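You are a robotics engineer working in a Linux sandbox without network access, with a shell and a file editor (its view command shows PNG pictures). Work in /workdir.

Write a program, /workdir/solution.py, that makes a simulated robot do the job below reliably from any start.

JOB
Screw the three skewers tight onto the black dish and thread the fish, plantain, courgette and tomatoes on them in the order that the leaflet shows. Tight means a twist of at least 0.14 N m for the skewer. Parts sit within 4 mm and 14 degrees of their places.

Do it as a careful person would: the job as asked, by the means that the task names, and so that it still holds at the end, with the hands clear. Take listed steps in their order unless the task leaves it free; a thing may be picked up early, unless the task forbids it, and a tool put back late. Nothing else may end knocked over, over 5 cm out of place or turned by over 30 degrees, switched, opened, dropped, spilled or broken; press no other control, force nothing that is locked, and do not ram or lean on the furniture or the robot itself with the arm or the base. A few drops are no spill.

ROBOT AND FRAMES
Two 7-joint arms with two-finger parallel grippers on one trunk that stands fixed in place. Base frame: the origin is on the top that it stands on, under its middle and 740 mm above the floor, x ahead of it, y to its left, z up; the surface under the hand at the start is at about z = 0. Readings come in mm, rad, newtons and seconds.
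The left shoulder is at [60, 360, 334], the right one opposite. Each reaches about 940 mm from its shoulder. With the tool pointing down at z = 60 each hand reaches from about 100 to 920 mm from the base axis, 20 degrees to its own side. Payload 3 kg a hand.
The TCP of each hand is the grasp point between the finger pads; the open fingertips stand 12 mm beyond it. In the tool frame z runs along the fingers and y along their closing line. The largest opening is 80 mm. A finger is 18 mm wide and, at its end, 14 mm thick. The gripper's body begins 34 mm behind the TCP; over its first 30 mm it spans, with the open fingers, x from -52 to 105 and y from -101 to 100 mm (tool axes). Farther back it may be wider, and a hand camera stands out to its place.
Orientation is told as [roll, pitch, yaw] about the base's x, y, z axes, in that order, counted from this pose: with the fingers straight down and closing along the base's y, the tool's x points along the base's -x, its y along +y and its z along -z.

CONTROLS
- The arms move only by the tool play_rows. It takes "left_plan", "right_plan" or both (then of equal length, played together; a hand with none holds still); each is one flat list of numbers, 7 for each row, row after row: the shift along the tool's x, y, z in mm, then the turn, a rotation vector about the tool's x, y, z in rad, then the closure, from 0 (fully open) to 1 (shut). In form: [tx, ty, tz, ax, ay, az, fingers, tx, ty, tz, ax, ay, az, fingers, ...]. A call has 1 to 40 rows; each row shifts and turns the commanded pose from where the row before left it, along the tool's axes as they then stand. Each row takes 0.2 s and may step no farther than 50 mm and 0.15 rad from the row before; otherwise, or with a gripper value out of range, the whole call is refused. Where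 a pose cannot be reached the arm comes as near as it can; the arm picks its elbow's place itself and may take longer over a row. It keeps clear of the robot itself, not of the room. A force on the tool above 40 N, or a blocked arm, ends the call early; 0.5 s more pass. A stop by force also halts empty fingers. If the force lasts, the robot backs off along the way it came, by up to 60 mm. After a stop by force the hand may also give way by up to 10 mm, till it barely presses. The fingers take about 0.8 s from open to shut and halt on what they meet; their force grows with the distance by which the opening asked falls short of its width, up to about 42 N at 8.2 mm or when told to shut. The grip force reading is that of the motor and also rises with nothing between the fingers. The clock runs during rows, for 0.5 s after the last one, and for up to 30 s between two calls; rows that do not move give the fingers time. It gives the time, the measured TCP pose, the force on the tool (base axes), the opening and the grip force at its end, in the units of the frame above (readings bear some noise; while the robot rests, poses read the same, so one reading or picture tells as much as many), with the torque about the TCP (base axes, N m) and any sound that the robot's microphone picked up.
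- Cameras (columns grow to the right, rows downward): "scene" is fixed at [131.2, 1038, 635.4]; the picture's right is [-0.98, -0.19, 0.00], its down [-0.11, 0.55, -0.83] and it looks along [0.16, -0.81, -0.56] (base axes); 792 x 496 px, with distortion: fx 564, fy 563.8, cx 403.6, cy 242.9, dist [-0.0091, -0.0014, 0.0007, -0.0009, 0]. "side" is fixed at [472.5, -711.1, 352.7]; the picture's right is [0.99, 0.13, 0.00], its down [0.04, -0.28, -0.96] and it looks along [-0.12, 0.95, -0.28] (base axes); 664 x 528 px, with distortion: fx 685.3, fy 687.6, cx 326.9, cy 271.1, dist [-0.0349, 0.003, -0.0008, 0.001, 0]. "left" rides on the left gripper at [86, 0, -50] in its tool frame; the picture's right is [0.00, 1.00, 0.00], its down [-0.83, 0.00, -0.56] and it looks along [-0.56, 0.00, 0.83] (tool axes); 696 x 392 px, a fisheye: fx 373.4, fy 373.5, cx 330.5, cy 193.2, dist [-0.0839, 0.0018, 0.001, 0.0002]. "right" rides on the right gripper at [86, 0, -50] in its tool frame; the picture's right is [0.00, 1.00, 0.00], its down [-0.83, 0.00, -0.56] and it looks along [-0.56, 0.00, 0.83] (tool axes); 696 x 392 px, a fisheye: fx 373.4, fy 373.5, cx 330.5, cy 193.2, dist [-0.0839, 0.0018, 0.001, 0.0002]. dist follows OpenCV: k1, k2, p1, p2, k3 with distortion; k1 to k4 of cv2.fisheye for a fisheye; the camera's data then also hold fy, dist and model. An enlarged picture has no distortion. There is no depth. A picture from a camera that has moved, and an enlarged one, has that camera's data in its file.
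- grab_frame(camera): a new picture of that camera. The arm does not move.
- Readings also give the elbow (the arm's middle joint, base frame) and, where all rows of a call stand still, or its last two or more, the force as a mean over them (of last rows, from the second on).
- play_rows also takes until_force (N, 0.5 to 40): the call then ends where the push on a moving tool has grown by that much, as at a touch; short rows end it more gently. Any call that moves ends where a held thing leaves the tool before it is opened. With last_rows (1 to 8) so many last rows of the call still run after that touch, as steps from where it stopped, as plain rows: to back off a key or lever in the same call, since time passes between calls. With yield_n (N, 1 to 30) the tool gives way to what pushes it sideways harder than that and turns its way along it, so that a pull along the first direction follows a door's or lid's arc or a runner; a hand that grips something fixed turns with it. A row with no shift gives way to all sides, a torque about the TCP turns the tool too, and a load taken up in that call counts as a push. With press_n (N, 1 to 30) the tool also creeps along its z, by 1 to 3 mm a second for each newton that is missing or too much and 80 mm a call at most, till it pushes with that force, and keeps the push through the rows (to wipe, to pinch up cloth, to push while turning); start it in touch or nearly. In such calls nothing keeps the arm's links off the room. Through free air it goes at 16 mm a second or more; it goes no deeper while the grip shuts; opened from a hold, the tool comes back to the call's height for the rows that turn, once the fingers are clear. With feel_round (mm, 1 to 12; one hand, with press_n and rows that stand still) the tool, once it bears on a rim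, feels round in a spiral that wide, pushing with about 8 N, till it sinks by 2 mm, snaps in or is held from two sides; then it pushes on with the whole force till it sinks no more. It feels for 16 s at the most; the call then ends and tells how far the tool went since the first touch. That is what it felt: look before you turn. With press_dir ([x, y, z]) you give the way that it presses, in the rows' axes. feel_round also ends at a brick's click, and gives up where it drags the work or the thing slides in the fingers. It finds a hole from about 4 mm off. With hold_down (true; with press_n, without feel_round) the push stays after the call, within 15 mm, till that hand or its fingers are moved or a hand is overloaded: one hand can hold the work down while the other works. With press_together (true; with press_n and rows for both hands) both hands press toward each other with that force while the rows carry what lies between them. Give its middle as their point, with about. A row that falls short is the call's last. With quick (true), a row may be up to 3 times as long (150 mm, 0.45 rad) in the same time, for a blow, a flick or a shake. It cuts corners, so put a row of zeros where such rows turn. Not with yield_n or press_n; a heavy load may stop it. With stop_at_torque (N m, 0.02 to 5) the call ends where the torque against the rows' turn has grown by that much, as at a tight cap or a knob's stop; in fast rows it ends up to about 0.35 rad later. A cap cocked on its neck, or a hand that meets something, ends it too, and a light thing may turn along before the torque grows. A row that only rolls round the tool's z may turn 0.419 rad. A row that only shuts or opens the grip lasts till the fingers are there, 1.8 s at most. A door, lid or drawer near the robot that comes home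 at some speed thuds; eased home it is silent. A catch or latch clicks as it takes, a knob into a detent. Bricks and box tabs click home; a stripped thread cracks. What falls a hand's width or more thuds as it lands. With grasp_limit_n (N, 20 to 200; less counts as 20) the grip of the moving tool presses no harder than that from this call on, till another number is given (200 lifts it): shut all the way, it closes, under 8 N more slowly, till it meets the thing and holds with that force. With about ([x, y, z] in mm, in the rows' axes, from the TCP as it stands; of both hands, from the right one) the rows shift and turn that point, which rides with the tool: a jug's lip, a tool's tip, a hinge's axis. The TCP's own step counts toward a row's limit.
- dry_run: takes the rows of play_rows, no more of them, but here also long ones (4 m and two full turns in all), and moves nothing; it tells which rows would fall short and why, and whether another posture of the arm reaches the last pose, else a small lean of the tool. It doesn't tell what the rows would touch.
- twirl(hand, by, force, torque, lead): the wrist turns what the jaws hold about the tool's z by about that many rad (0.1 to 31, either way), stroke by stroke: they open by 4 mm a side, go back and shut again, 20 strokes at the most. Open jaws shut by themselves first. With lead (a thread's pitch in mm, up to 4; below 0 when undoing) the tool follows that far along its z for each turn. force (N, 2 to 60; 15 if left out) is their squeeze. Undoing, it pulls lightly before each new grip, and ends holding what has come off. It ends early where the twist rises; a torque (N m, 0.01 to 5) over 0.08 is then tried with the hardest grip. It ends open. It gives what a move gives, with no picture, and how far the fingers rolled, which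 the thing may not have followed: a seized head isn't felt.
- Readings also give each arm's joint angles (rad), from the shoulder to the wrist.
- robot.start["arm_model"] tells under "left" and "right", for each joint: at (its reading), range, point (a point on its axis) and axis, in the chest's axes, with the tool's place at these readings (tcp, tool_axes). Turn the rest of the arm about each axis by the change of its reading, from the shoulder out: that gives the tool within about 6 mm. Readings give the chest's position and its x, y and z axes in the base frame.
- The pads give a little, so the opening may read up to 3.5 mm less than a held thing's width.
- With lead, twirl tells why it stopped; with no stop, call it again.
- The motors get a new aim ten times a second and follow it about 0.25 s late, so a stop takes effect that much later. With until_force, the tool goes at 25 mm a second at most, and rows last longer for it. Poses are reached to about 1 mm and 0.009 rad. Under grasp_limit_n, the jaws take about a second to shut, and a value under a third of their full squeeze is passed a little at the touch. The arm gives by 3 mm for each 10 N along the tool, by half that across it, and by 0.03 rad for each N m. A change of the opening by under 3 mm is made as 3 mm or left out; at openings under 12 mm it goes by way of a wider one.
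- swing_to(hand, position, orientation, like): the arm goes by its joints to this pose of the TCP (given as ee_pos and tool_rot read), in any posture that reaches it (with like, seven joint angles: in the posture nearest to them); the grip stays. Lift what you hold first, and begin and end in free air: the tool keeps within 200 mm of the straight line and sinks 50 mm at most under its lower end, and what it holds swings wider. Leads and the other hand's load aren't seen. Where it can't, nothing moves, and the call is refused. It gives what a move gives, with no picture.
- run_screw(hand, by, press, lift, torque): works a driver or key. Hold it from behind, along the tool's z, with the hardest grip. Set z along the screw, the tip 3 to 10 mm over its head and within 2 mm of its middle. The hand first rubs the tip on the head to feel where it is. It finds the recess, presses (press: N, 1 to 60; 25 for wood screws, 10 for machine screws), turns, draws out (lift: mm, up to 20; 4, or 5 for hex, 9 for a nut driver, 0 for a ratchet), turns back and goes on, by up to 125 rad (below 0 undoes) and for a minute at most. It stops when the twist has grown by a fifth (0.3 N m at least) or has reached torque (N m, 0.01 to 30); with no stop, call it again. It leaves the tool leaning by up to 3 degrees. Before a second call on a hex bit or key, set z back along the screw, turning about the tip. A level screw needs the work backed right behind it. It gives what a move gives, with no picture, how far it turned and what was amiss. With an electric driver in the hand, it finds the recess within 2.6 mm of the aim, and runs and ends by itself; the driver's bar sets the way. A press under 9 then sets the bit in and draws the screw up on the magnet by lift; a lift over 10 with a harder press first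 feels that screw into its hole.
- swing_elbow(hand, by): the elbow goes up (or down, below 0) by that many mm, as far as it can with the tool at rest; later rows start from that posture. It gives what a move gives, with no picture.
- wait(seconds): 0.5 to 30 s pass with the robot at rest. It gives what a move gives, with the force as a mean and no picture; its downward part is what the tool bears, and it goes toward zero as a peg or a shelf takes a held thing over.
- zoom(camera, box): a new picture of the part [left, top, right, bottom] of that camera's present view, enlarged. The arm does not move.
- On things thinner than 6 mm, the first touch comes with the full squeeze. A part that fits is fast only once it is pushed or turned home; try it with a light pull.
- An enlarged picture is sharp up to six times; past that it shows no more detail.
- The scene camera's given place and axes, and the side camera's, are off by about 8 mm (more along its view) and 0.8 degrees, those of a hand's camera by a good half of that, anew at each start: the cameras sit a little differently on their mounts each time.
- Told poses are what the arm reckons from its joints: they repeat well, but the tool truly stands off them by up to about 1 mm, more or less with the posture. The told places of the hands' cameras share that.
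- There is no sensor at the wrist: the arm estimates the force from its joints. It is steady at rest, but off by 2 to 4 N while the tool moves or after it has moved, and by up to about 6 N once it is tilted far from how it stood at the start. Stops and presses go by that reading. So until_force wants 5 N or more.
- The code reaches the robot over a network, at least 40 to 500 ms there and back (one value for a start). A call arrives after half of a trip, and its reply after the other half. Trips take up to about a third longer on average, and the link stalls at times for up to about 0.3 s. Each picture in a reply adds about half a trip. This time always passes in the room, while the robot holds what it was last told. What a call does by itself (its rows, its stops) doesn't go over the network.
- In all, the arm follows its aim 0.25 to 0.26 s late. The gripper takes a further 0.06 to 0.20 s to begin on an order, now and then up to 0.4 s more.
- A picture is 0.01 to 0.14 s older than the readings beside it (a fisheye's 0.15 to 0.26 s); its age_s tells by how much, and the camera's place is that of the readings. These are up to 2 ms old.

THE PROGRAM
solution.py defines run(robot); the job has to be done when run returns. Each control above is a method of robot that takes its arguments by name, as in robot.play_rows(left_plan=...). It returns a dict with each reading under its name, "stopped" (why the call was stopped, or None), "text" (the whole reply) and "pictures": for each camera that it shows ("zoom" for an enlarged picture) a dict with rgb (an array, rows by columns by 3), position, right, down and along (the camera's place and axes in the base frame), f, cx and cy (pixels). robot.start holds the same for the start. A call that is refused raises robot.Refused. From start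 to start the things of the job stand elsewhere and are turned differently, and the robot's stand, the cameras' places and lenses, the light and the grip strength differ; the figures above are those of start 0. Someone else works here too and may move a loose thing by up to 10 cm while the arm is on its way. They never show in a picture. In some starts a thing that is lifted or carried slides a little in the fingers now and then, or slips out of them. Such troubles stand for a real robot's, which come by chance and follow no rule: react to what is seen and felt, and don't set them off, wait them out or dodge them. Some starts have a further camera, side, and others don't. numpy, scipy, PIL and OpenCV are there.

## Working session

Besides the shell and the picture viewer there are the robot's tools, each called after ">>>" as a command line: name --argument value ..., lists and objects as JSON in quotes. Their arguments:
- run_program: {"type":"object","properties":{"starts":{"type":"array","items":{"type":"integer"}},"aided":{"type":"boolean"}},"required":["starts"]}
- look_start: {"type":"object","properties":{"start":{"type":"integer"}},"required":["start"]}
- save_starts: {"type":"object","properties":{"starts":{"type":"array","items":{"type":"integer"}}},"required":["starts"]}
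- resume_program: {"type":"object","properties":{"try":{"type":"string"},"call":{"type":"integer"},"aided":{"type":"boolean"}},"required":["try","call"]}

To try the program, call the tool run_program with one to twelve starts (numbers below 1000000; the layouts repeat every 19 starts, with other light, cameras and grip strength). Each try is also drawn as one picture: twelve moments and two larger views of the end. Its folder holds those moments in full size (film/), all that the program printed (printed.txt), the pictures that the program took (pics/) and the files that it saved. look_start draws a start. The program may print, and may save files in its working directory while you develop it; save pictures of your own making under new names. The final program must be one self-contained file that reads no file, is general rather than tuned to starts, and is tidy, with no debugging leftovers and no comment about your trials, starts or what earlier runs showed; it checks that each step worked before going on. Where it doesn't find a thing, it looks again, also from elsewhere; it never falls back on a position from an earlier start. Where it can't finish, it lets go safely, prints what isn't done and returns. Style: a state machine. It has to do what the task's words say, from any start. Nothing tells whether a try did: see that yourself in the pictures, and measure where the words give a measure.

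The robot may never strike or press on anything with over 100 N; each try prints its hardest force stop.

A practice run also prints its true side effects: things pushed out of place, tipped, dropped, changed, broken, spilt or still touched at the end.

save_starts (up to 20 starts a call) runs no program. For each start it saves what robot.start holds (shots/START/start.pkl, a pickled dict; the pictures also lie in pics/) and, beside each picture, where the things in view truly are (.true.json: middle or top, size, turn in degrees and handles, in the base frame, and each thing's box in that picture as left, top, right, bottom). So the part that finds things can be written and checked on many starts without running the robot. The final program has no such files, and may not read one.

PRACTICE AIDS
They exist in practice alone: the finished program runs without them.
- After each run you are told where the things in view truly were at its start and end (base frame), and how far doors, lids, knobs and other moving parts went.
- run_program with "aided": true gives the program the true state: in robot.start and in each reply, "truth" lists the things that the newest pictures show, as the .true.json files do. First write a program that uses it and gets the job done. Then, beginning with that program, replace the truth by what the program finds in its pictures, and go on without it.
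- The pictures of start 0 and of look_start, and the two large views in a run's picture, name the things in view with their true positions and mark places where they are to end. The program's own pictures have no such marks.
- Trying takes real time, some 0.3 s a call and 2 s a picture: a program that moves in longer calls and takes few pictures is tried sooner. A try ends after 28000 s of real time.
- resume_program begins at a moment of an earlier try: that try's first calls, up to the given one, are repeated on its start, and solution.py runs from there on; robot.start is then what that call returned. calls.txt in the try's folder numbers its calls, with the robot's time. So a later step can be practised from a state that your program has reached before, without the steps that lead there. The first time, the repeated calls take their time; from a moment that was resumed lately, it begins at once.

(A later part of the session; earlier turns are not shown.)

```bash
cd /workdir; cat src/d_things.py src/e_arm.py
```

```text
from c_view import *


def ring(radius, z):
    return np.column_stack([radius * np.cos(AROUND), radius * np.sin(AROUND), np.full(len(AROUND), z)])


def barrel(*levels):
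    """A body that is the same upside down, from (radius, z) of its upper half."""
    return np.vstack([ring(radius, side * z) for radius, z in levels for side in (1, -1)])


class Kind:
    """A sort of food. Its hole runs along its own z; skin or a corner marks its own -y."""

    def __init__(self, name, height, body, seed, face=None, corners=0):
        self.name, self.height, self.body = name, height, body
        self.seed, self.face, self.corners = seed, face, corners
        self.reach = np.linalg.norm(body, axis=1).max()


SQUARE = 18.35 - 1.73 * np.cos(4 * AROUND) + 0.2 * np.cos(8 * AROUND)
PENTAGON = 19.6 + 0.65 * np.cos(5 * (AROUND + np.pi / 2))
BALL = [(15.9 * np.cos(a), 17.0 * np.sin(a)) for a in np.linspace(0.07, 0.965, 7)]
FISH = Kind("fish", 25, barrel((SQUARE, 11), (SQUARE - 0.8, 12.5)), "pink", corners=4)
PLANTAIN = Kind("plantain", 21, barrel((PENTAGON, 9.5), (PENTAGON - 1, 10.5)), "orange", PENTAGON - 1.2, 5)
COURGETTE = Kind("courgette", 17, barrel((20.9, 7.5), (20, 8.5)), "pale or rind", 19.8)
TOMATO = Kind("tomato", 28, barrel(*BALL), "tomato")
SKEWER = Kind("skewer", 0, ring(12, -1), "grey")  # seen by the top of its nut
KINDS = (FISH, PLANTAIN, COURGETTE, TOMATO)
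NUT_HEIGHT = 18.5
TEETH = 18  # round a nut
SOFT = (FISH, TOMATO)  # the jaws' least firm grip, of 20 N, would dent these
DIMMEST = {FISH: 0.3, SKEWER: 0.6}  # of its brightest part: these two have nearly the black dish's hue


def fit(misfit, start, spread, widths=(4, 3, 2, 1.5, 1, 0.7, 0.7, 0.7)):
    """The numbers, within about their spread of the start, that leave the least misfit."""
    start, spread = np.array(start, float), np.array(spread, float)
    x = start.copy()
    for width in widths:
        errors = misfit(x)
        J = np.column_stack([misfit(x + step) - errors for step in np.diag(spread * 0.02)]) / 0.02
        weighted = J.T / (1 + (errors / width) ** 2) / width**2
        pull = weighted @ errors + (x - start) / spread
        x -= spread * np.linalg.solve(weighted @ J + np.eye(len(x)), pull)
    return x


def agreement(errors):
    """From 0 to 1: the share of the errors that are well under a millimetre."""
    return np.mean(1 / (1 + (errors / 0.8) ** 2))


def disc(size):
    size = int(size) // 2 * 2 + 1
    return cv2.getStructuringElement(cv2.MORPH_ELLIPSE, (size, size))


def patches(mask, thinnest):
    """The labels, areas and middles of a mask's patches, without what is thinner than given."""
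    mask = cv2.morphologyEx(mask.astype(np.uint8), cv2.MORPH_OPEN, disc(max(thinnest, 3)))
    _, labels, stats, middles = cv2.connectedComponentsWithStats(mask)
    return labels, stats[1:, cv2.CC_STAT_AREA], middles[1:]


def seeds(view, kind):
    """The mask that gives away a kind in a wide view. Grey that borders on flesh is a fish's skin, not a nut."""
    mask = view.masks[kind.seed] & view.open
    if kind not in (FISH, SKEWER):
        return mask
    flesh, wood = (patches(view.masks[name], size)[0] > 0 for name, size in (("pink", 3), ("orange", 11)))
    flesh = ndimage.binary_dilation(flesh, iterations=2) & ~cv2.dilate(np.uint8(wood), disc(25)).astype(bool)
    labels, areas, _ = patches(view.masks["grey"] & view.open, 3)
    rims = ndimage.grey_dilation(labels, 3) * (labels == 0)
    bordering = ndimage.mean(flesh, rims, 1 + np.arange(len(areas))) > 0.2
    small = areas < 2000 * view.scale(view.eye * [1, 1, 0]) ** 2
    skin = ndimage.binary_dilation(np.isin(labels, 1 + np.flatnonzero(bordering & (small | (kind is SKEWER)))))
    return mask | skin if kind is FISH else mask & ~skin


def lumps(patch, scale, kind):
    """The middles of the things of this kind that a patch can be, where up to three may touch."""
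    thinnest = {SKEWER: 8, TOMATO: 5}.get(kind, 12)
    labels, areas, _ = patches(patch if kind is SKEWER else ndimage.binary_fill_holes(patch), thinnest * scale)
    for label, area in enumerate(areas / scale**2, 1):
        pixels = np.float32(np.argwhere(labels == label)[:, ::-1])
        for count in (n for n in (1, 2, 3) if (190 if n == 1 else 1.3 * kind.reach**2) < area / n < 5 * kind.reach**2):
            rounds = cv2.TERM_CRITERIA_MAX_ITER, 20, 0
            _, nearest, middles = cv2.kmeans(pixels, count, None, rounds, 3, cv2.KMEANS_PP_CENTERS)
            if np.linalg.norm(pixels - middles[nearest[:, 0]], axis=1).max() < (kind.reach + 7) * scale:
                yield from middles
                break


class Glimpse:
    """What one view shows of a piece: its outline, its cut face and its hole."""

    def __init__(self, view, kind, near, within=9):
        self.view, self.kind, self.sight = view, kind, unit(near - view.eye)
        scale = view.scale(near)
        inside = view.circle(near, kind.reach + within) & view.open
        trusted = cv2.erode(inside.astype(np.uint8), disc(5)) > 0
        backdrop = view.masks["fish"] & ~view.masks["pink"] & inside & ~trusted
        if kind is FISH and backdrop.sum() > 0.1 * (inside & ~trusted).sum():  # paper, or the dish, is nearly as pink
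            inside &= view.red > (np.median(view.red[backdrop]) + np.percentile(view.red[inside], 85)) / 2
        if kind in DIMMEST and inside.any():
            light = view.rgb[..., 0] * (view.masks[kind.name] & inside)
            inside &= light > DIMMEST[kind] * np.percentile(light[inside], 95)
        seed = patches(view.masks[kind.seed] & inside, 2.5 * scale)[0] > 0
        labels = patches(view.masks[kind.name] & inside, 1.5 * scale)[0]
        patch = solid(np.isin(labels, labels[seed & (labels > 0)]), 7 * scale)
        self.outline = Outline(view, patch, trusted)
        self.found = patch.sum() > (120 if kind is SKEWER else 250) * scale**2 and len(self.outline.pixels) > 40
        self.face = self.hole = None
        if not self.found:
            return
        face = patches(seed & view.masks["cut face"], 2.5 * scale)[0] > 0
        if kind in (FISH, TOMATO):
            self.hole = self.find_hole(patch, scale)
        elif kind.face is not None and face.sum() > 300 * scale**2:
            self.face = Outline(view, solid(face, 7 * scale), trusted)

    def find_hole(self, patch, scale):
        red = cv2.GaussianBlur(self.view.rgb[..., 0].astype(np.float32), (0, 0), 0.6 * scale)
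        lid = cv2.morphologyEx(red * patch, cv2.MORPH_CLOSE, np.ones((int(11 * scale) // 2 * 2 + 1,) * 2))
        depth = (1 - red / (lid + 1)) * cv2.erode(patch.astype(np.uint8), disc(3 * scale))
        if depth.max() < 0.4:
            return None
        labels = ndimage.label(depth > 0.7 * depth.max())[0]
        pixel = ndimage.center_of_mass(labels == labels.flat[depth.argmax()])[::-1]
        return self.view.axes @ self.view.local_rays(pixel)[0]

    def misfit(self, centre, axes):
        kind, sight = self.kind, self.view.eye - centre
        errors = [self.outline.misfit(kind.body @ axes.T + centre)]
        side = 1 if sight @ axes[:, 2] > 0 else -1
        if self.face:
            errors.append(self.face.misfit(ring(kind.face, side * kind.height / 2) @ axes.T + centre))
        if self.hole is not None:
            mouth = side * (kind.height / 2 - 3) * axes[:, 2]
            errors.append(np.repeat(np.cross(mouth - sight, self.hole) * 0.4, 12))
        return np.concatenate(errors)


def crossing(lines):
    """The point nearest to some lines, each given by a point and a direction."""
    across = [np.eye(3) - np.outer(way, way) for _, way in lines]
    return np.linalg.solve(sum(across), sum(a @ point for a, (point, _) in zip(across, lines)))


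def adjusted(glimpses, centre, axes, shifts, turns=()):
    """The pose that fits best, and how well, given the ways in which it may be shifted and turned and how far."""
    if not all(glimpse.found for glimpse in glimpses):
        return centre, axes, 0.0
    ways = np.array([np.r_[shift, 0, 0, 0] for shift in shifts] + [np.r_[0, 0, 0, way] for way in turns])

    def pose(x):
        change = x @ ways
        return centre + change[:3], from_rotvec(change[3:]) @ axes

    def misfit(x):
        return np.concatenate([glimpse.misfit(*pose(x)) for glimpse in glimpses])

    x = fit(misfit, np.zeros(len(ways)), np.ones(len(ways)))
    return *pose(x), agreement(misfit(x))


def fit_piece(glimpses):
    """A piece's centre and axes from two or more glimpses, and how well they agree."""
    kind = glimpses[0].kind
    middle = crossing([(g.view.eye, g.view.axes @ g.outline.facing[:, 2]) for g in glimpses])
    spins = np.arange(4) * np.pi / 2 / kind.corners if kind.corners else [0]
    tilts = [(0, 0)] + [(tilt, way) for tilt in (0.45, 1.0, np.pi / 2) for way in AROUND[::4]]
    trials = [turn("z", way) @ turn("y", tilt) @ turn("z", spin) for tilt, way in tilts for spin in spins]
    trials.sort(key=lambda axes: sum(np.log1p((g.misfit(middle, axes) / 2) ** 2).sum() for g in glimpses))
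    fits = [adjusted(glimpses, middle, axes, 5 * np.eye(3), 0.3 * np.eye(3)) for axes in trials[:4]]
    centre, axes, quality = max(fits, key=lambda found: found[2])
    return centre, axes if axes[2, 2] > 0 else axes @ turn("y", np.pi), quality


def rod_showing(view, nuts, ways):
    """For each guess of a nut's middle and its rod's way: how much of the rod shows as a thin grey stripe."""
    points = nuts[:, None] + ways[:, None] * np.linspace(24, 128, 14)[:, None]
    aside = np.cross(ways, nuts - view.eye)
    aside = 5.5 * aside[:, None] / np.linalg.norm(aside, axis=1)[:, None, None]
    colours = np.log(cv2.GaussianBlur(view.rgb.astype(np.float32), (0, 0), 1) + 10) * view.open[..., None]
    left, middle, right = (
        cv2.remap(colours, np.float32(view.pixels(points + side * aside)).reshape(len(nuts), -1, 2), None, 1)
        for side in (-1, 0, 1)
    )
    stripe = np.clip(((middle - left) * (middle - right)).sum(axis=2), 0, None) ** 0.5
    metal = view.sample(view.masks["metal"], points).reshape(stripe.shape)
    return (np.tanh(stripe / 0.3) * (0.3 + 0.7 * metal)).mean(axis=1)


def fit_tilted(views, nut):
    """The pose of a skewer that leans or lies with its nut near a point, and how well its rod shows there."""
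    random = np.random.default_rng(0)
    guesses = np.c_[random.normal(nut, 2, (30000, 3)), random.uniform([-np.pi, -0.35], [np.pi, 1.5], (30000, 2))]
    for _ in range(7):
        yaw, pitch = guesses[:, 3:].T
        ways = np.column_stack([np.cos(yaw) * np.cos(pitch), np.sin(yaw) * np.cos(pitch), np.sin(pitch)])
        showing = np.array([rod_showing(view, guesses[:, :3], ways) for view in views])
        best = np.argsort(((guesses[:, :3] - nut) ** 2).sum(axis=1) / 800 - showing.mean(axis=0))[:20]
        found, quality = guesses[best[0]], showing[:, best[0]].min()
        guesses = np.repeat(guesses[best], 60, axis=0) + random.normal(0, [0.6, 0.6, 0.6, 0.008, 0.012], (1200, 5))
    axes = turn("z", found[3]) @ turn("y", np.pi / 2 - found[4])
    return found[:3] + NUT_HEIGHT / 2 * axes[:, 2], axes, quality


def fit_skewer(glimpses):
    """The pose of a skewer that stands, leans or lies, and how well the glimpses agree."""
    nut = crossing([(g.view.eye, g.sight) for g in glimpses])
    tilted = fit_tilted([g.view.wide for g in glimpses], nut - 6 * UP)  # a nut shows its lit upper side
    if tilted[2] > 0.55 and tilted[1][2, 2] < np.cos(np.radians(7)):
        return tilted
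    return adjusted(glimpses, nut, np.eye(3), 5 * np.eye(3))


def skin_showing(view, centre, axes):
    """Above 0 where a view shows a fish chunk's -y side as skin, below 0 as flesh; the squarer on, the more."""
    side = centre + [(x, -16.8, z) for x in np.linspace(-9, 9, 7) for z in np.linspace(-7, 7, 5)] @ axes.T
    facing = -axes[:, 1] @ unit(view.eye - side.mean(axis=0))
    shown, flesh = view.sample(view.open, side), view.sample(view.masks["flesh"], side)
    return max(facing - 0.08, 0) * np.mean(shown * (0.3 - flesh))


def skin_sides(views, centre, axes):
    """A fish chunk's axes, turned in each way that may bring its skin to its own -y, the likeliest first."""
    options = [axes @ turn("z", angle) for angle in AROUND[::10]]
    showing = np.array([sum(skin_showing(view, centre, turned) for view in views) for turned in options])
    first, *others = np.argsort(-showing, kind="stable")
    return [options[first]] + [options[i] for i in others if showing[first] < 0.03 and showing[i] > -0.03]


def askew(view, kind, centre, axes):
    """By how much a piece with corners is turned from these axes, going by the straight edges of its upper face."""
    half = 180 // kind.corners
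    side = kind.body[:, 1].max() + np.arange(-5, 2.6, 0.5)[:, None] + 1j * np.linspace(-8, 8, 17)
    flat = np.exp(1j * np.radians(np.arange(360) + 90 - half))[:, None, None] * side
    points = centre + np.stack([flat.real, flat.imag, np.full(flat.shape, kind.height / 2)], axis=-1) @ axes.T
    colours = np.log(cv2.GaussianBlur(view.rgb.astype(np.float32), (0, 0), 0.4 * view.scale(centre)) + 15)
    samples = cv2.remap(colours, np.float32(view.pixels(points)).reshape(360, -1, 2), None, cv2.INTER_LINEAR)
    steps = np.linalg.norm(np.diff(samples.reshape(*flat.shape, 3), axis=1), axis=3)
    edges = np.sqrt(steps).mean(axis=2).max(axis=1)
    return np.radians(edges.reshape(kind.corners, -1).sum(axis=0).argmax() - half)


def knurl(view, near):
    """The phases of a nut's teeth, in each sixth of some circles round its rim."""
    centre = adjusted([Glimpse(view, SKEWER, near)], near, np.eye(3), 2 * np.eye(3)[:2])[0]
    angles = np.linspace(0, 2 * np.pi, 10 * TEETH, endpoint=False)
    rim = np.column_stack([np.cos(angles), np.sin(angles), 0 * angles])
    u, v = view.pixels([centre - UP + radius * rim for radius in np.linspace(11, 12.6, 9)]).T
    light = ndimage.map_coordinates(view.rgb[..., 1].astype(float), [v, u], order=1).reshape(9, -1)
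    return np.angle((light * np.exp(1j * TEETH * angles)).reshape(9, 6, -1).sum(axis=2))
from d_things import *

CAMERA = np.array([86.0, 0.0, -50.0])
CAMERA_SIGHT = unit([-0.56, 0.0, 0.83])
HAND_BOXES = [
    [(-21, -102, -46), (21, 102, -34)],  # palm
    [(-32, -103, -155), (32, 103, -44)],  # body, and the knob above it
    [(-53, -45, -95), (-28, 45, -48)],  # box behind the body
    [(69, -14, -73), (106, 14, -34)],  # camera
    [(25, -6, -98), (75, 6, -60)],  # camera stalk
    [(-52, -52, -275), (52, 52, -105)],  # wrist
]
CORNERS = np.array(list(itertools.product((0, 1), repeat=3)))
PARKING_PLACES = ((190, 830, 400.0), (150, 740, 430.0), (260, 740, 430.0))


class Trouble(Exception):
    """A step did not go as it should."""


def finger_boxes(opening):
    """The low and high corners of the fingers' parts, in the tool's frame."""
    inner = opening / 2
    one = np.array([[(-9.5, inner, -12), (9.5, inner + 14.5, 12)], [(-11, inner, -34), (11, inner + 27, -8)]])
    return np.r_[one, np.sort(one * [1, -1, 1], axis=1)]


def hand_boxes(opening):
    return np.r_[finger_boxes(opening), HAND_BOXES]


def corners(boxes):
    return boxes[:, :1] + CORNERS * (boxes[:, 1:] - boxes[:, :1])


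class Arm:
    """One arm with its gripper and camera."""

    def __init__(self, robot, side):
        self.robot, self.side = robot, side
        self.outward = 1 if side == "left" else -1
        self.joints = Kinematics(robot.start["arm_model"][side], np.array(robot.start["chest position"]))
        aside = hand_axes(self.outward * 1.3, 0.2)
        self.parking = [(np.multiply(p, [1, self.outward, 1]), aside) for p in PARKING_PLACES]
        self.bounds = None
        self.reading = robot.start
        self.aim = self.pose()
        self.closure = 0.0
        self.settled = False
        self.parked = False
        self.mount = np.zeros(6)
        self.swell = 0.0
        self.table = None

    def read(self, name):
        return np.array(self.reading[f"{self.side}_{name}"], float)

    def pose(self):
        return self.read("ee_pos"), Rotation.from_euler("xyz", self.read("tool_rot")).as_matrix() @ TOOL_DOWN

    def call(self, control, **arguments):
        """Runs a control of the robot, and tells why it was stopped, if it was."""
        self.reading = getattr(self.robot, control)(**arguments)
        self.settled = control == "wait"
        if "leant on" in self.reading["text"]:
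            print(f"Warning: the {self.side} arm has touched something.")
        if self.reading["stopped"] or control == "twirl" or "press_n" in arguments:
            self.aim = self.pose()
        return self.reading["stopped"]

    def plan(self, rows):
        return {f"{self.side}_plan": [float(x) for row in rows for x in (*row, self.closure)]}

    def rows_to(self, p, R, step):
        start, axes = self.aim
        turning = rotvec(axes.T @ R)
        count = min(40, int(max(np.linalg.norm(p - start), np.linalg.norm(turning) * 250) / step) + 1)
        stages = [axes @ from_rotvec(turning * i / count) for i in range(count)]
        return [np.r_[(p - start) @ stage, turning] / count for stage in stages]

    def can_pass(self, places):
        """Whether the robot reckons that the hand, turned as it is, gets to these places in turn."""
        p, R = self.aim
        rows = [np.r_[step @ R, 0, 0, 0] for step in np.diff([p, *places], axis=0)]
        return "every row is in reach" in self.robot.dry_run(**self.plan(rows))["text"]

    def feel(self, p, R, step=3, **options):
        """Goes straight toward a pose, and tells why it stopped short, if it did."""
        plan = self.plan(self.rows_to(p, R, step))
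        self.aim = np.array(p, float), R
        return self.call("play_rows", **plan, **options)

    def move(self, p, R, step=35):
        stopped = self.feel(p, R, step)
        if stopped or np.linalg.norm(self.pose()[0] - p) > 6:
            self.aim = self.pose()
            raise Trouble(stopped or "the arm fell short of its aim")

    def nudge(self, shift):
        """Shifts the hand from where it truly stands."""
        self.aim = self.pose()[0], self.aim[1]
        self.move(self.aim[0] + shift, self.aim[1], 10)

    def rise(self, height, step=35):
        p, R = self.aim
        if p[2] < height - 1:
            self.move(np.r_[p[:2], height], R, step)

    def swing(self, p, R, posture):
        """Goes by the joints to a pose; False where the robot knows no way there."""
        orientation = Rotation.from_matrix(R @ TOOL_DOWN).as_euler("xyz")
        try:
            stopped = self.call(
                "swing_to", hand=self.side, position=p.tolist(), orientation=orientation.tolist(), like=posture.tolist()
            )
        except self.robot.Refused:
            return False
        self.parked = False
        if stopped:
            raise Trouble(stopped)
        self.aim = p, R
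        return True

    def open(self, opening):
        if abs(self.closure - (1 - opening / 80)) > 0.01:
            self.closure = 1 - opening / 80
            self.call("play_rows", **self.plan(np.zeros((1, 6))))

    def shut(self, force):
        """Grips, and gives the opening that is left."""
        self.closure = 1.0
        self.call("play_rows", **self.plan(np.zeros((3, 6))), grasp_limit_n=force)
        return float(self.read("opening"))

    def ease_shut(self, widest, narrowest):
        """Closes a little farther each time, till the fingers just press; a large step would squeeze with 20 N."""
        opening = widest
        for _ in range(32):
            self.closure = 1 - opening / 80
            rows = [0, 0, 0, 0, 0, 0, self.closure - 0.06, 0, 0, 0, 0, 0, 0, self.closure]
            self.call("play_rows", **{f"{self.side}_plan": rows}, grasp_limit_n=200)
            force = self.read("gripper_force")
            if 1.2 < force < 9 or opening < narrowest:
                return
            opening += 0.5 if force > 9 else -0.35
        self.open(widest + 5)

    def grip(self, held):
        """Shuts the fingers on a thing, no harder than its kind bears."""
        if held.kind in SOFT:
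            self.ease_shut(held.breadth() + 1.4, min(held.breadth(), np.ptp(held.kind.body[:, 1])) - 1.5)
        else:
            self.shut(200 if held.kind is SKEWER else 20)

    def twirl(self, angle):
        """Spins what the fingers hold; gives how far they rolled, and why they stopped, if they did."""
        stopped = self.call("twirl", hand=self.side, by=angle, force=30, torque=0.2, lead=1.0)
        self.closure = 1 - float(self.read("opening")) / 80
        return float(re.search(r"fingers rolled: (-?[\d.]+)", self.reading["text"])[1]), stopped

    def picture(self):
        if not self.settled:
            self.call("wait", seconds=0.5)
        picture = self.robot.grab_frame(camera=self.side)["pictures"][self.side]
        if self.table is None:
            self.table = table_colour(picture["rgb"])
        return self.view(picture)

    def enlarged(self, wide, point, radius):
        """A close view round a point that the present wide view shows."""
        height, width = wide.rgb.shape[:2]
        middle = np.clip(wide.pixels(point)[0], 12, [width - 12, height - 12])
        half = max(radius * wide.scale(point), 20)
        extent = np.minimum(half, np.minimum(middle, [width, height] - middle))
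        box = [int(x) for x in (*(middle - extent), *(middle + extent))]
        close = self.view(self.robot.zoom(camera=self.side, box=box)["pictures"]["zoom"])
        close.wide = wide
        return close

    def view(self, picture):
        p, R = self.pose()
        view = View(picture, R, self.mount, self.table)
        padded = finger_boxes(self.read("opening")) + [[-3], [3]]
        view.open = ~np.any([view.cover(p + box @ R.T) for box in corners(padded)], axis=0)
        return view
```

```bash
cd /workdir; cat src/f_scene.py
```

```text
from e_arm import *

WALL = 750.0
BOARD_TOP = 12.0
PEG_TOP = 23.0
STUD_SPACING = 73.5
DISH_FLOOR = 6.0
NUT_TOP = 36.5
ROD_LENGTH = 126.5
TIP = NUT_TOP + ROD_LENGTH
GRIP_HEIGHT = ROD_LENGTH - 24
CELL = 4
FLOOR = np.moveaxis(np.mgrid[20:740:CELL, -860:860:CELL], 0, -1).astype(float)


def rounded_box(length, width, radius, z):
    ways = np.linspace(0, 2 * np.pi, 28, endpoint=False) + np.pi / 28
    ways = np.column_stack([np.cos(ways), np.sin(ways)])
    flat = np.sign(ways) * (np.array([length, width]) / 2 - radius) + radius * ways / np.cos(np.pi / 28)
    return np.c_[flat, np.full(28, z)]


def along(outline, spacing):
    """Points all along a closed outline."""
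    sides = zip(outline, np.roll(outline, -1, axis=0))
    return np.vstack([np.linspace(a, b, int(np.linalg.norm(b - a) / spacing) + 1, endpoint=False) for a, b in sides])


def balls(points, radius):
    points = np.reshape(points, (-1, 3))
    return np.c_[points, np.full(len(points), radius)]


def column(x, y, top, radius):
    return balls([(x, y, z) for z in np.arange(0, top, radius / 2)], radius)


ROBOT_COLUMNS = np.r_[
    column(60, 360, 420, 66),
    column(60, -360, 420, 66),
    balls([(60, side * 360, z) for side in (1, -1) for z in (0, 260, 334)], 76),
    column(0, 0, 100, 52),  # the stand between the arms, its plate and its pole
    balls([(x, y, 103) for x in (30, 57) for y in (-16, 16)], 24),
    column(-25, 0, 800, 45),
]


class Thing:
    """A piece of food or a skewer. Its axes are None till it has been seen from near."""

    def __init__(self, kind, centre, axes=None):
        self.kind, self.centre, self.axes = kind, np.array(centre, float), axes
        self.failures = 0
        self.missed = []  # the closing lines of the grasps that failed

    def breadth(self):
        """A held thing's width between the fingers."""
        return 5 if self.kind is SKEWER else np.ptp(self.kind.body @ self.axes[1])

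    def opening(self):
        return self.breadth() + 15

    def depth(self):
        """How far its lowest part lies under its centre."""
        nut = np.r_[ring(12.5, 0), ring(12.5, -NUT_HEIGHT)]
        return -((nut if self.kind is SKEWER else self.kind.body) @ self.axes[2]).min()

    def lies(self):
        return self.axes[2, 2] < 0.7

    def balls(self):
        axes = np.eye(3) if self.axes is None else self.axes
        if self.kind is SKEWER:
            rod = np.outer(np.linspace(0, ROD_LENGTH - 2.5, 32), axes[:, 2])
            nut = np.r_[ring(8, -4), ring(8, 4 - NUT_HEIGHT)][::4] @ axes.T
            return np.r_[balls(self.centre + rod, 2.5), balls(self.centre + nut, 5)]
        if self.axes is None:
            return balls(self.centre, self.kind.reach + 3)
        return np.r_[balls(self.centre + self.kind.body @ axes.T, 1), balls(self.centre, self.kind.height / 2)]


class Slab:
    """A flat thing of a known shape on the table: its middle and the way of its long side."""

    def __init__(self, x, y, yaw):
        self.numbers = np.array([x, y, yaw])
        self.axes = turn("z", yaw)

    def place(self, points):
        return np.array(points, float) @ self.axes.T + [*self.numbers[:2], 0]

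    def covers(self, point):
        return (abs((point - self.place(0 * UP)) @ self.axes)[:2] < np.divide(self.size, 2)).all()

    def outline(self, view, within):
        """The rim of the patch of its colour, as far as that lies near where its rim should."""
        grown, shrunk = (along(rounded_box(*np.add(self.size, 2 * d), 30, 12), 20) for d in (within, -within))
        band = view.cover(self.place(grown)) & ~view.cover(self.place(shrunk))
        labels, areas, _ = patches(view.masks[self.colour], 3)
        patch = np.isin(labels, 1 + np.flatnonzero(areas > 1000 * view.scale(self.place(0 * UP)) ** 2))
        return Outline(view, ndimage.binary_fill_holes(patch), band & view.open, 240)

    def outlines(self, views, within):
        """Its rim in each of the views that show enough of it."""
        return [outline for outline in (self.outline(view, within) for view in views) if len(outline.pixels) > 100]

    def misfit(self, outline, swell):
        """The swell is how many pixels the patch looks larger all round than it is."""
        errors = np.min([outline.misfit(self.place(body)) for body in self.bodies], axis=0)
        return errors - swell / outline.view.scale(self.place(0 * UP))

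    def refitted(self, views, swell, within):
        """The thing as the views show it, and how well they agree on it."""
        outlines = self.outlines(views, within)
        if not outlines:
            return self, 0.0

        def misfit(numbers):
            return np.concatenate([type(self)(*numbers).misfit(outline, swell) for outline in outlines])

        numbers = fit(misfit, self.numbers, [8, 8, 0.08])
        return type(self)(*numbers), agreement(misfit(numbers))


class Dish(Slab):
    """The black dish, whose own x points to its tab."""

    colour, size = "black", (235, 120)
    bodies = (
        np.r_[rounded_box(235, 120, 30, 17), rounded_box(229, 117, 27, 0)],
        np.r_[rounded_box(40, 49, 2, 16), rounded_box(40, 49, 2, 12)] + [121.5, 0, 0],
    )

    def stud(self, index, z):
        return self.place([(index - 1) * STUD_SPACING, 0, z])

    def balls(self):
        rim = np.r_[along(rounded_box(230, 115, 28, 15), 4), along(self.bodies[1][:28], 4) - [0, 0, 2]]
        bottom = [(x, y, DISH_FLOOR - 4) for x in range(-104, 105, 8) for y in range(-48, 49, 8)]
        return np.r_[balls(self.place(rim), 2.5), balls(self.place(bottom), 4)]


class WoodenBoard(Slab):
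    colour, size = "orange", (238, 208)
    bodies = (np.r_[rounded_box(*size, 1, BOARD_TOP), rounded_box(*size, 1, 0)],)

    def balls(self):
        top = [(x, y, BOARD_TOP - 2) for x in range(-114, 115, 6) for y in range(-99, 100, 6)]
        return balls(self.place(np.r_[along(rounded_box(235, 205, 1, BOARD_TOP - 2), 3), top]), 1.5)


class BlueBoard(WoodenBoard):
    colour = "blue"


class Post:
    """One of the dish's studs with what stands on it."""

    def __init__(self, index, recipe):
        self.index, self.recipe = index, recipe
        self.has_skewer = self.screwed = self.tight = False
        self.threaded = self.failures = 0
        self.askew = 0.0  # how far the piece that was threaded last has turned in its fall
        self.crooked = []

    def level(self, count):
        """The height of the top of so many pieces."""
        return NUT_TOP + sum(kind.height for kind in self.recipe[:count])

    def heights(self, kind):
        """The heights at which it has something of this kind's colour."""
        if kind is SKEWER:
            return [25, NUT_TOP] if self.has_skewer else [25]
        tops = [self.level(n + 1) for n in range(self.threaded) if self.recipe[n] is kind]
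        return [top - down for top in tops for down in (0, kind.height)]

    def balls(self, dish):
        parts = [balls(dish.stud(self.index, 0) + ring(9, 13)[::4], 5), balls(dish.stud(self.index, 25), 4)]
        if self.has_skewer:
            parts.append(Thing(SKEWER, dish.stud(self.index, NUT_TOP + 4 * (not self.screwed))).balls())
        for n, kind in enumerate(self.recipe[: self.threaded]):
            parts.append(Thing(kind, dish.stud(self.index, self.level(n) + kind.height / 2), dish.axes).balls())
        return np.vstack(parts)


def votes(views, names, z):
    """For each cell of the table, how many views show one of these materials at this height over it."""
    cells = np.c_[FLOOR.reshape(-1, 2), np.full(FLOOR.size // 2, z)]
    total = sum(view.sample(np.any([view.masks[n] for n in names], axis=0) & view.open, cells) * 1 for view in views)
    return total.reshape(FLOOR.shape[:2])


def largest(cells, thinnest):
    labels, areas, _ = patches(cells, thinnest / CELL)
    return labels == 1 + areas.argmax() if len(areas) else labels > 0


def rectangle(cells):
    """The middle of the smallest rectangle round some cells, and the way of its long side."""
    middle, (length, width), degrees = cv2.minAreaRect(np.float32(FLOOR[cells]))
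    return *middle, np.radians(degrees + 90 * (width > length))


class Scene:
    """What is known of the table and the things on it."""

    def __init__(self, recipes):
        self.posts = [Post(index, recipe) for index, recipe in enumerate(recipes)]
        self.dish = None
        self.boards, self.pegs, self.loose, self.unconfirmed = [], [], [], []
        self.furniture = ROBOT_COLUMNS
        self.table = self.bare = np.zeros(FLOOR.shape[:2], bool)

    def map_table(self, views):
        """Finds the bare table, the boards and the leaflet."""
        self.bare = patches(votes(views, ["table"], 0) > 0, 5)[0] > 0
        self.table = self.hull(largest(self.bare, 20), box=True)
        boards = [self.showing(views, board.colour, BOARD_TOP) for board in (WoodenBoard, BlueBoard)]
        if not all(cells.any() for cells in boards):
            raise Trouble("a board is not to be seen")
        self.boards = [
            board(*rectangle(cells)).refitted(views, 0, 14)[0] for board, cells in zip((WoodenBoard, BlueBoard), boards)
        ]
        covered = self.table & ~np.any([self.bare, self.showing(views, "black", 15), *map(self.hull, boards)], axis=0)
        covered = ndimage.binary_opening(covered & (FLOOR[..., 0] > 400), np.ones((15, 15)))
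        covered = self.hull(largest(covered, 20))
        ramp = np.minimum(np.cumsum(covered, axis=0) * CELL * 2 - CELL, 280)
        leaflet = balls(np.c_[FLOOR[covered], ramp[covered]], 1.5)
        self.furniture = np.vstack([ROBOT_COLUMNS, leaflet, *(board.balls() for board in self.boards)])
        self.table = ndimage.binary_erosion(self.table, iterations=4, border_value=1) & ~covered

    def showing(self, views, name, z):
        """The largest stretch of the table where most views show this material at this height."""
        others = [other for other in ("table", "black", "grey", "blue") if other != name]
        cells = ndimage.binary_fill_holes(votes(views, [name], z) > votes(views, others, z))
        return largest(cells & self.table, 50)

    @staticmethod
    def hull(cells, box=False):
        """The cells within the convex hull of some cells, or within the smallest rectangle round them."""
        points = np.int32(np.argwhere(cells)[:, ::-1])
        filled = np.zeros(cells.shape, np.uint8)
        if len(points):
            outline = cv2.boxPoints(cv2.minAreaRect(points)).round() if box else cv2.convexHull(points)
            cv2.fillConvexPoly(filled, np.int32(outline), 1)
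        return filled > 0

    @staticmethod
    def within(cells, point):
        i, j = np.round((point[:2] - FLOOR[0, 0]) / CELL).astype(int)
        return 0 <= i < cells.shape[0] and 0 <= j < cells.shape[1] and cells[i, j]

    def find_dish(self, views, swell=0.0):
        """The dish as the views show it anywhere on the table, or None."""
        cells = self.showing(views, "black", 15)
        if cells.sum() * CELL**2 < 15000:
            return None
        *middle, yaw = rectangle(cells)
        guesses = [Dish(*(middle - 9 * turn("z", a)[:2, 0]), a) for a in (yaw, yaw + np.pi)]
        if self.dish:
            guesses = [max(guesses, key=lambda guess: guess.axes[:, 0] @ self.dish.axes[:, 0])]
        return max((guess.refitted(views, swell, 28) for guess in guesses), key=lambda found: found[1])[0]

    def sightings(self, view, kind):
        """Where a wide view shows patches of the colour and size of a loose thing of this kind."""
        taken = [self.dish.stud(post.index, z) for post in self.posts for z in post.heights(kind)]
        if kind is PLANTAIN:
            view = self.without_wood(view)
        labels, _, middles = patches(seeds(view, kind), 3)
        places = []
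        for label, (box, middle) in enumerate(zip(ndimage.find_objects(labels), middles), 1):
            roughly = view.at_height(middle, 25)[0]
            for pixel in lumps(np.pad(labels[box] == label, 1), view.scale(roughly), kind):
                height = self.ground(roughly) + (10 if kind is COURGETTE else 18)
                place = view.at_height(pixel + [box[1].start - 1, box[0].start - 1], height)[0]
                sight = unit(place - view.eye)
                on_post = any(np.linalg.norm(np.cross(point - view.eye, sight)) < kind.reach for point in taken)
                on_robot = (np.linalg.norm(ROBOT_COLUMNS[:, :3] - place, axis=1) < ROBOT_COLUMNS[:, 3]).any()
                whole = view.sample(view.open, place + ring(16, 0)).all()
                if whole and self.within(self.table, place) and not (on_post or on_robot):
                    places.append(place)
        return places

    def find_things(self, views):
        """Lists the loose things anew: of each kind as many as are still wanted, the most often seen."""
        earlier, self.loose, ranked = self.loose, [], []
        for kind in (SKEWER, *KINDS):
            seen = [(place, view) for view in views for place in self.sightings(view, kind)]
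            seen.sort(key=lambda pair: unit(pair[0] - pair[1].eye)[2])
            witnesses = {}
            for place, view in seen:
                same = (thing for thing in witnesses if np.linalg.norm(thing.centre - place) < 25)
                witnesses.setdefault(next(same, Thing(kind, place)), set()).add(view)
            doubts = np.reshape([thing.centre for thing in self.unconfirmed if thing.kind is kind], (-1, 3))
            for thing, its_views in witnesses.items():
                doubted = (np.linalg.norm(doubts - thing.centre, axis=1) < 25).sum()
                ranked.append((len(its_views) / 3**doubted, thing))
        for _, thing in sorted(ranked, key=lambda pair: -pair[0]):
            lacking = sum(other.kind is thing.kind for other in self.loose) < self.wanted(thing.kind)
            if lacking and all(np.linalg.norm(other.centre - thing.centre) > 20 for other in self.loose):
                self.loose.append(thing)
        for thing, old in itertools.product(self.loose, earlier):
            if thing.kind is old.kind and np.linalg.norm((thing.centre - old.centre)[:2]) < 15:
                thing.failures = old.failures

    def wanted(self, kind):
        if kind is SKEWER:
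            return sum(not post.has_skewer for post in self.posts)
        return sum(post.recipe[post.threaded :].count(kind) for post in self.posts)

    def follow(self, view, in_hand=None):
        """Notes where a wide view shows that things have been moved; gives where it shows each."""
        shown = {}
        for kind in (SKEWER, *KINDS):
            things = [thing for thing in self.loose if thing.kind is kind and thing is not in_hand]
            places = self.sightings(view, kind) if things else []
            pairs = sorted(
                (np.linalg.norm(np.cross(thing.centre - place, unit(place - view.eye))), i, j)
                for (i, thing), (j, place) in itertools.product(enumerate(things), enumerate(places))
            )
            taken = []
            for moved, i, j in pairs:
                thing = things[i]
                if thing in shown or j in taken or moved > 140:
                    continue
                if moved > 17:
                    if not view.sample(view.open, thing.centre)[0]:
                        continue
                    thing.centre, thing.axes = places[j], None
                shown[thing] = places[j]
                taken.append(j)
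        return shown

    def put_on(self, post, thing):
        self.loose.remove(thing)
        post.threaded += thing.kind is not SKEWER
        post.has_skewer = True

    def neighbours(self, body):
        """The loose things that may be in a hand's way to a body of balls, the nearest first."""
        gaps = {thing: distance.cdist(body[:, :3], thing.balls()[:, :3]).min() for thing in self.loose}
        return sorted((thing for thing in gaps if 0 < gaps[thing] < 110), key=gaps.get)

    def ground(self, point):
        """The height of what a thing stands on at a point."""
        return DISH_FLOOR if self.dish.covers(point) else BOARD_TOP * any(board.covers(point) for board in self.boards)

    def resting_pose(self, glimpses):
        """A loose thing's pose, and how well it fits; one that stands nearly level on the ground is put so."""
        kind = glimpses[0].kind
        centre, axes, quality = fit_skewer(glimpses) if kind is SKEWER else fit_piece(glimpses)
        up = axes[:, np.abs(axes[2]).argmax() if kind is FISH else 2]
        if abs(up[2]) < np.cos(np.radians(7 if kind is SKEWER else 14)):
            return centre, axes, quality
        level = from_rotvec(np.cross(up, UP) * np.sign(up[2])) @ axes
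        height = self.ground(centre) + Thing(kind, centre, level).depth()
        if abs(centre[2] - height) < 5:
            centre[2] = height
        return adjusted(glimpses, centre, level, 3 * np.eye(3)[:2], [0.1 * UP] * (kind.corners > 0))[:2] + (quality,)

    def without_wood(self, view):
        """The view with the wooden board, a shade less green and too large, taken out of the plantain's masks."""
        top = self.boards[0].balls()[:, :3]
        board = ndimage.binary_dilation(view.cover(top), iterations=8)
        ungreen = view.red + view.blue
        shades = ungreen[board & view.masks["orange"]]
        if not len(shades):
            return view
        labels, areas, _ = patches(board & (ungreen > np.percentile(shades, 70) - 0.018), 3)
        large = 1 + np.flatnonzero(areas > 1500 * view.scale(top.mean(axis=0)) ** 2)
        wood = np.isin(labels, np.r_[large, labels[[1, -2]].ravel(), labels[:, [1, -2]].ravel()]) & (labels > 0)
        view = copy.copy(view)
        view.masks = {**view.masks, **{name: view.masks[name] & ~wood for name in ("plantain", "orange")}}
        return view

    def glimpse(self, view, thing, near, within):
        """A glimpse of a thing near a point, kept apart from the pieces beside it."""
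        beside = [other for other in self.loose if other is not thing and other.kind is not SKEWER]
        view = view.without([other.balls() for other in beside if 20 < np.linalg.norm(other.centre - near) < 55])
        if self.dish.covers(near):
            view.masks = {**view.masks, "fish": view.masks["flesh"]}  # the dish has the hue of a fish's skin
        return Glimpse(self.without_wood(view) if thing.kind is PLANTAIN else view, thing.kind, near, within)

    def obstacles(self, *without):
        """Everything that a hand must keep off, as balls."""
        parts = [self.furniture, *self.pegs] + [thing.balls() for thing in self.loose if thing not in without]
        if self.dish:
            parts += [self.dish.balls()] + [post.balls(self.dish) for post in self.posts if post not in without]
        return np.vstack(parts)
```

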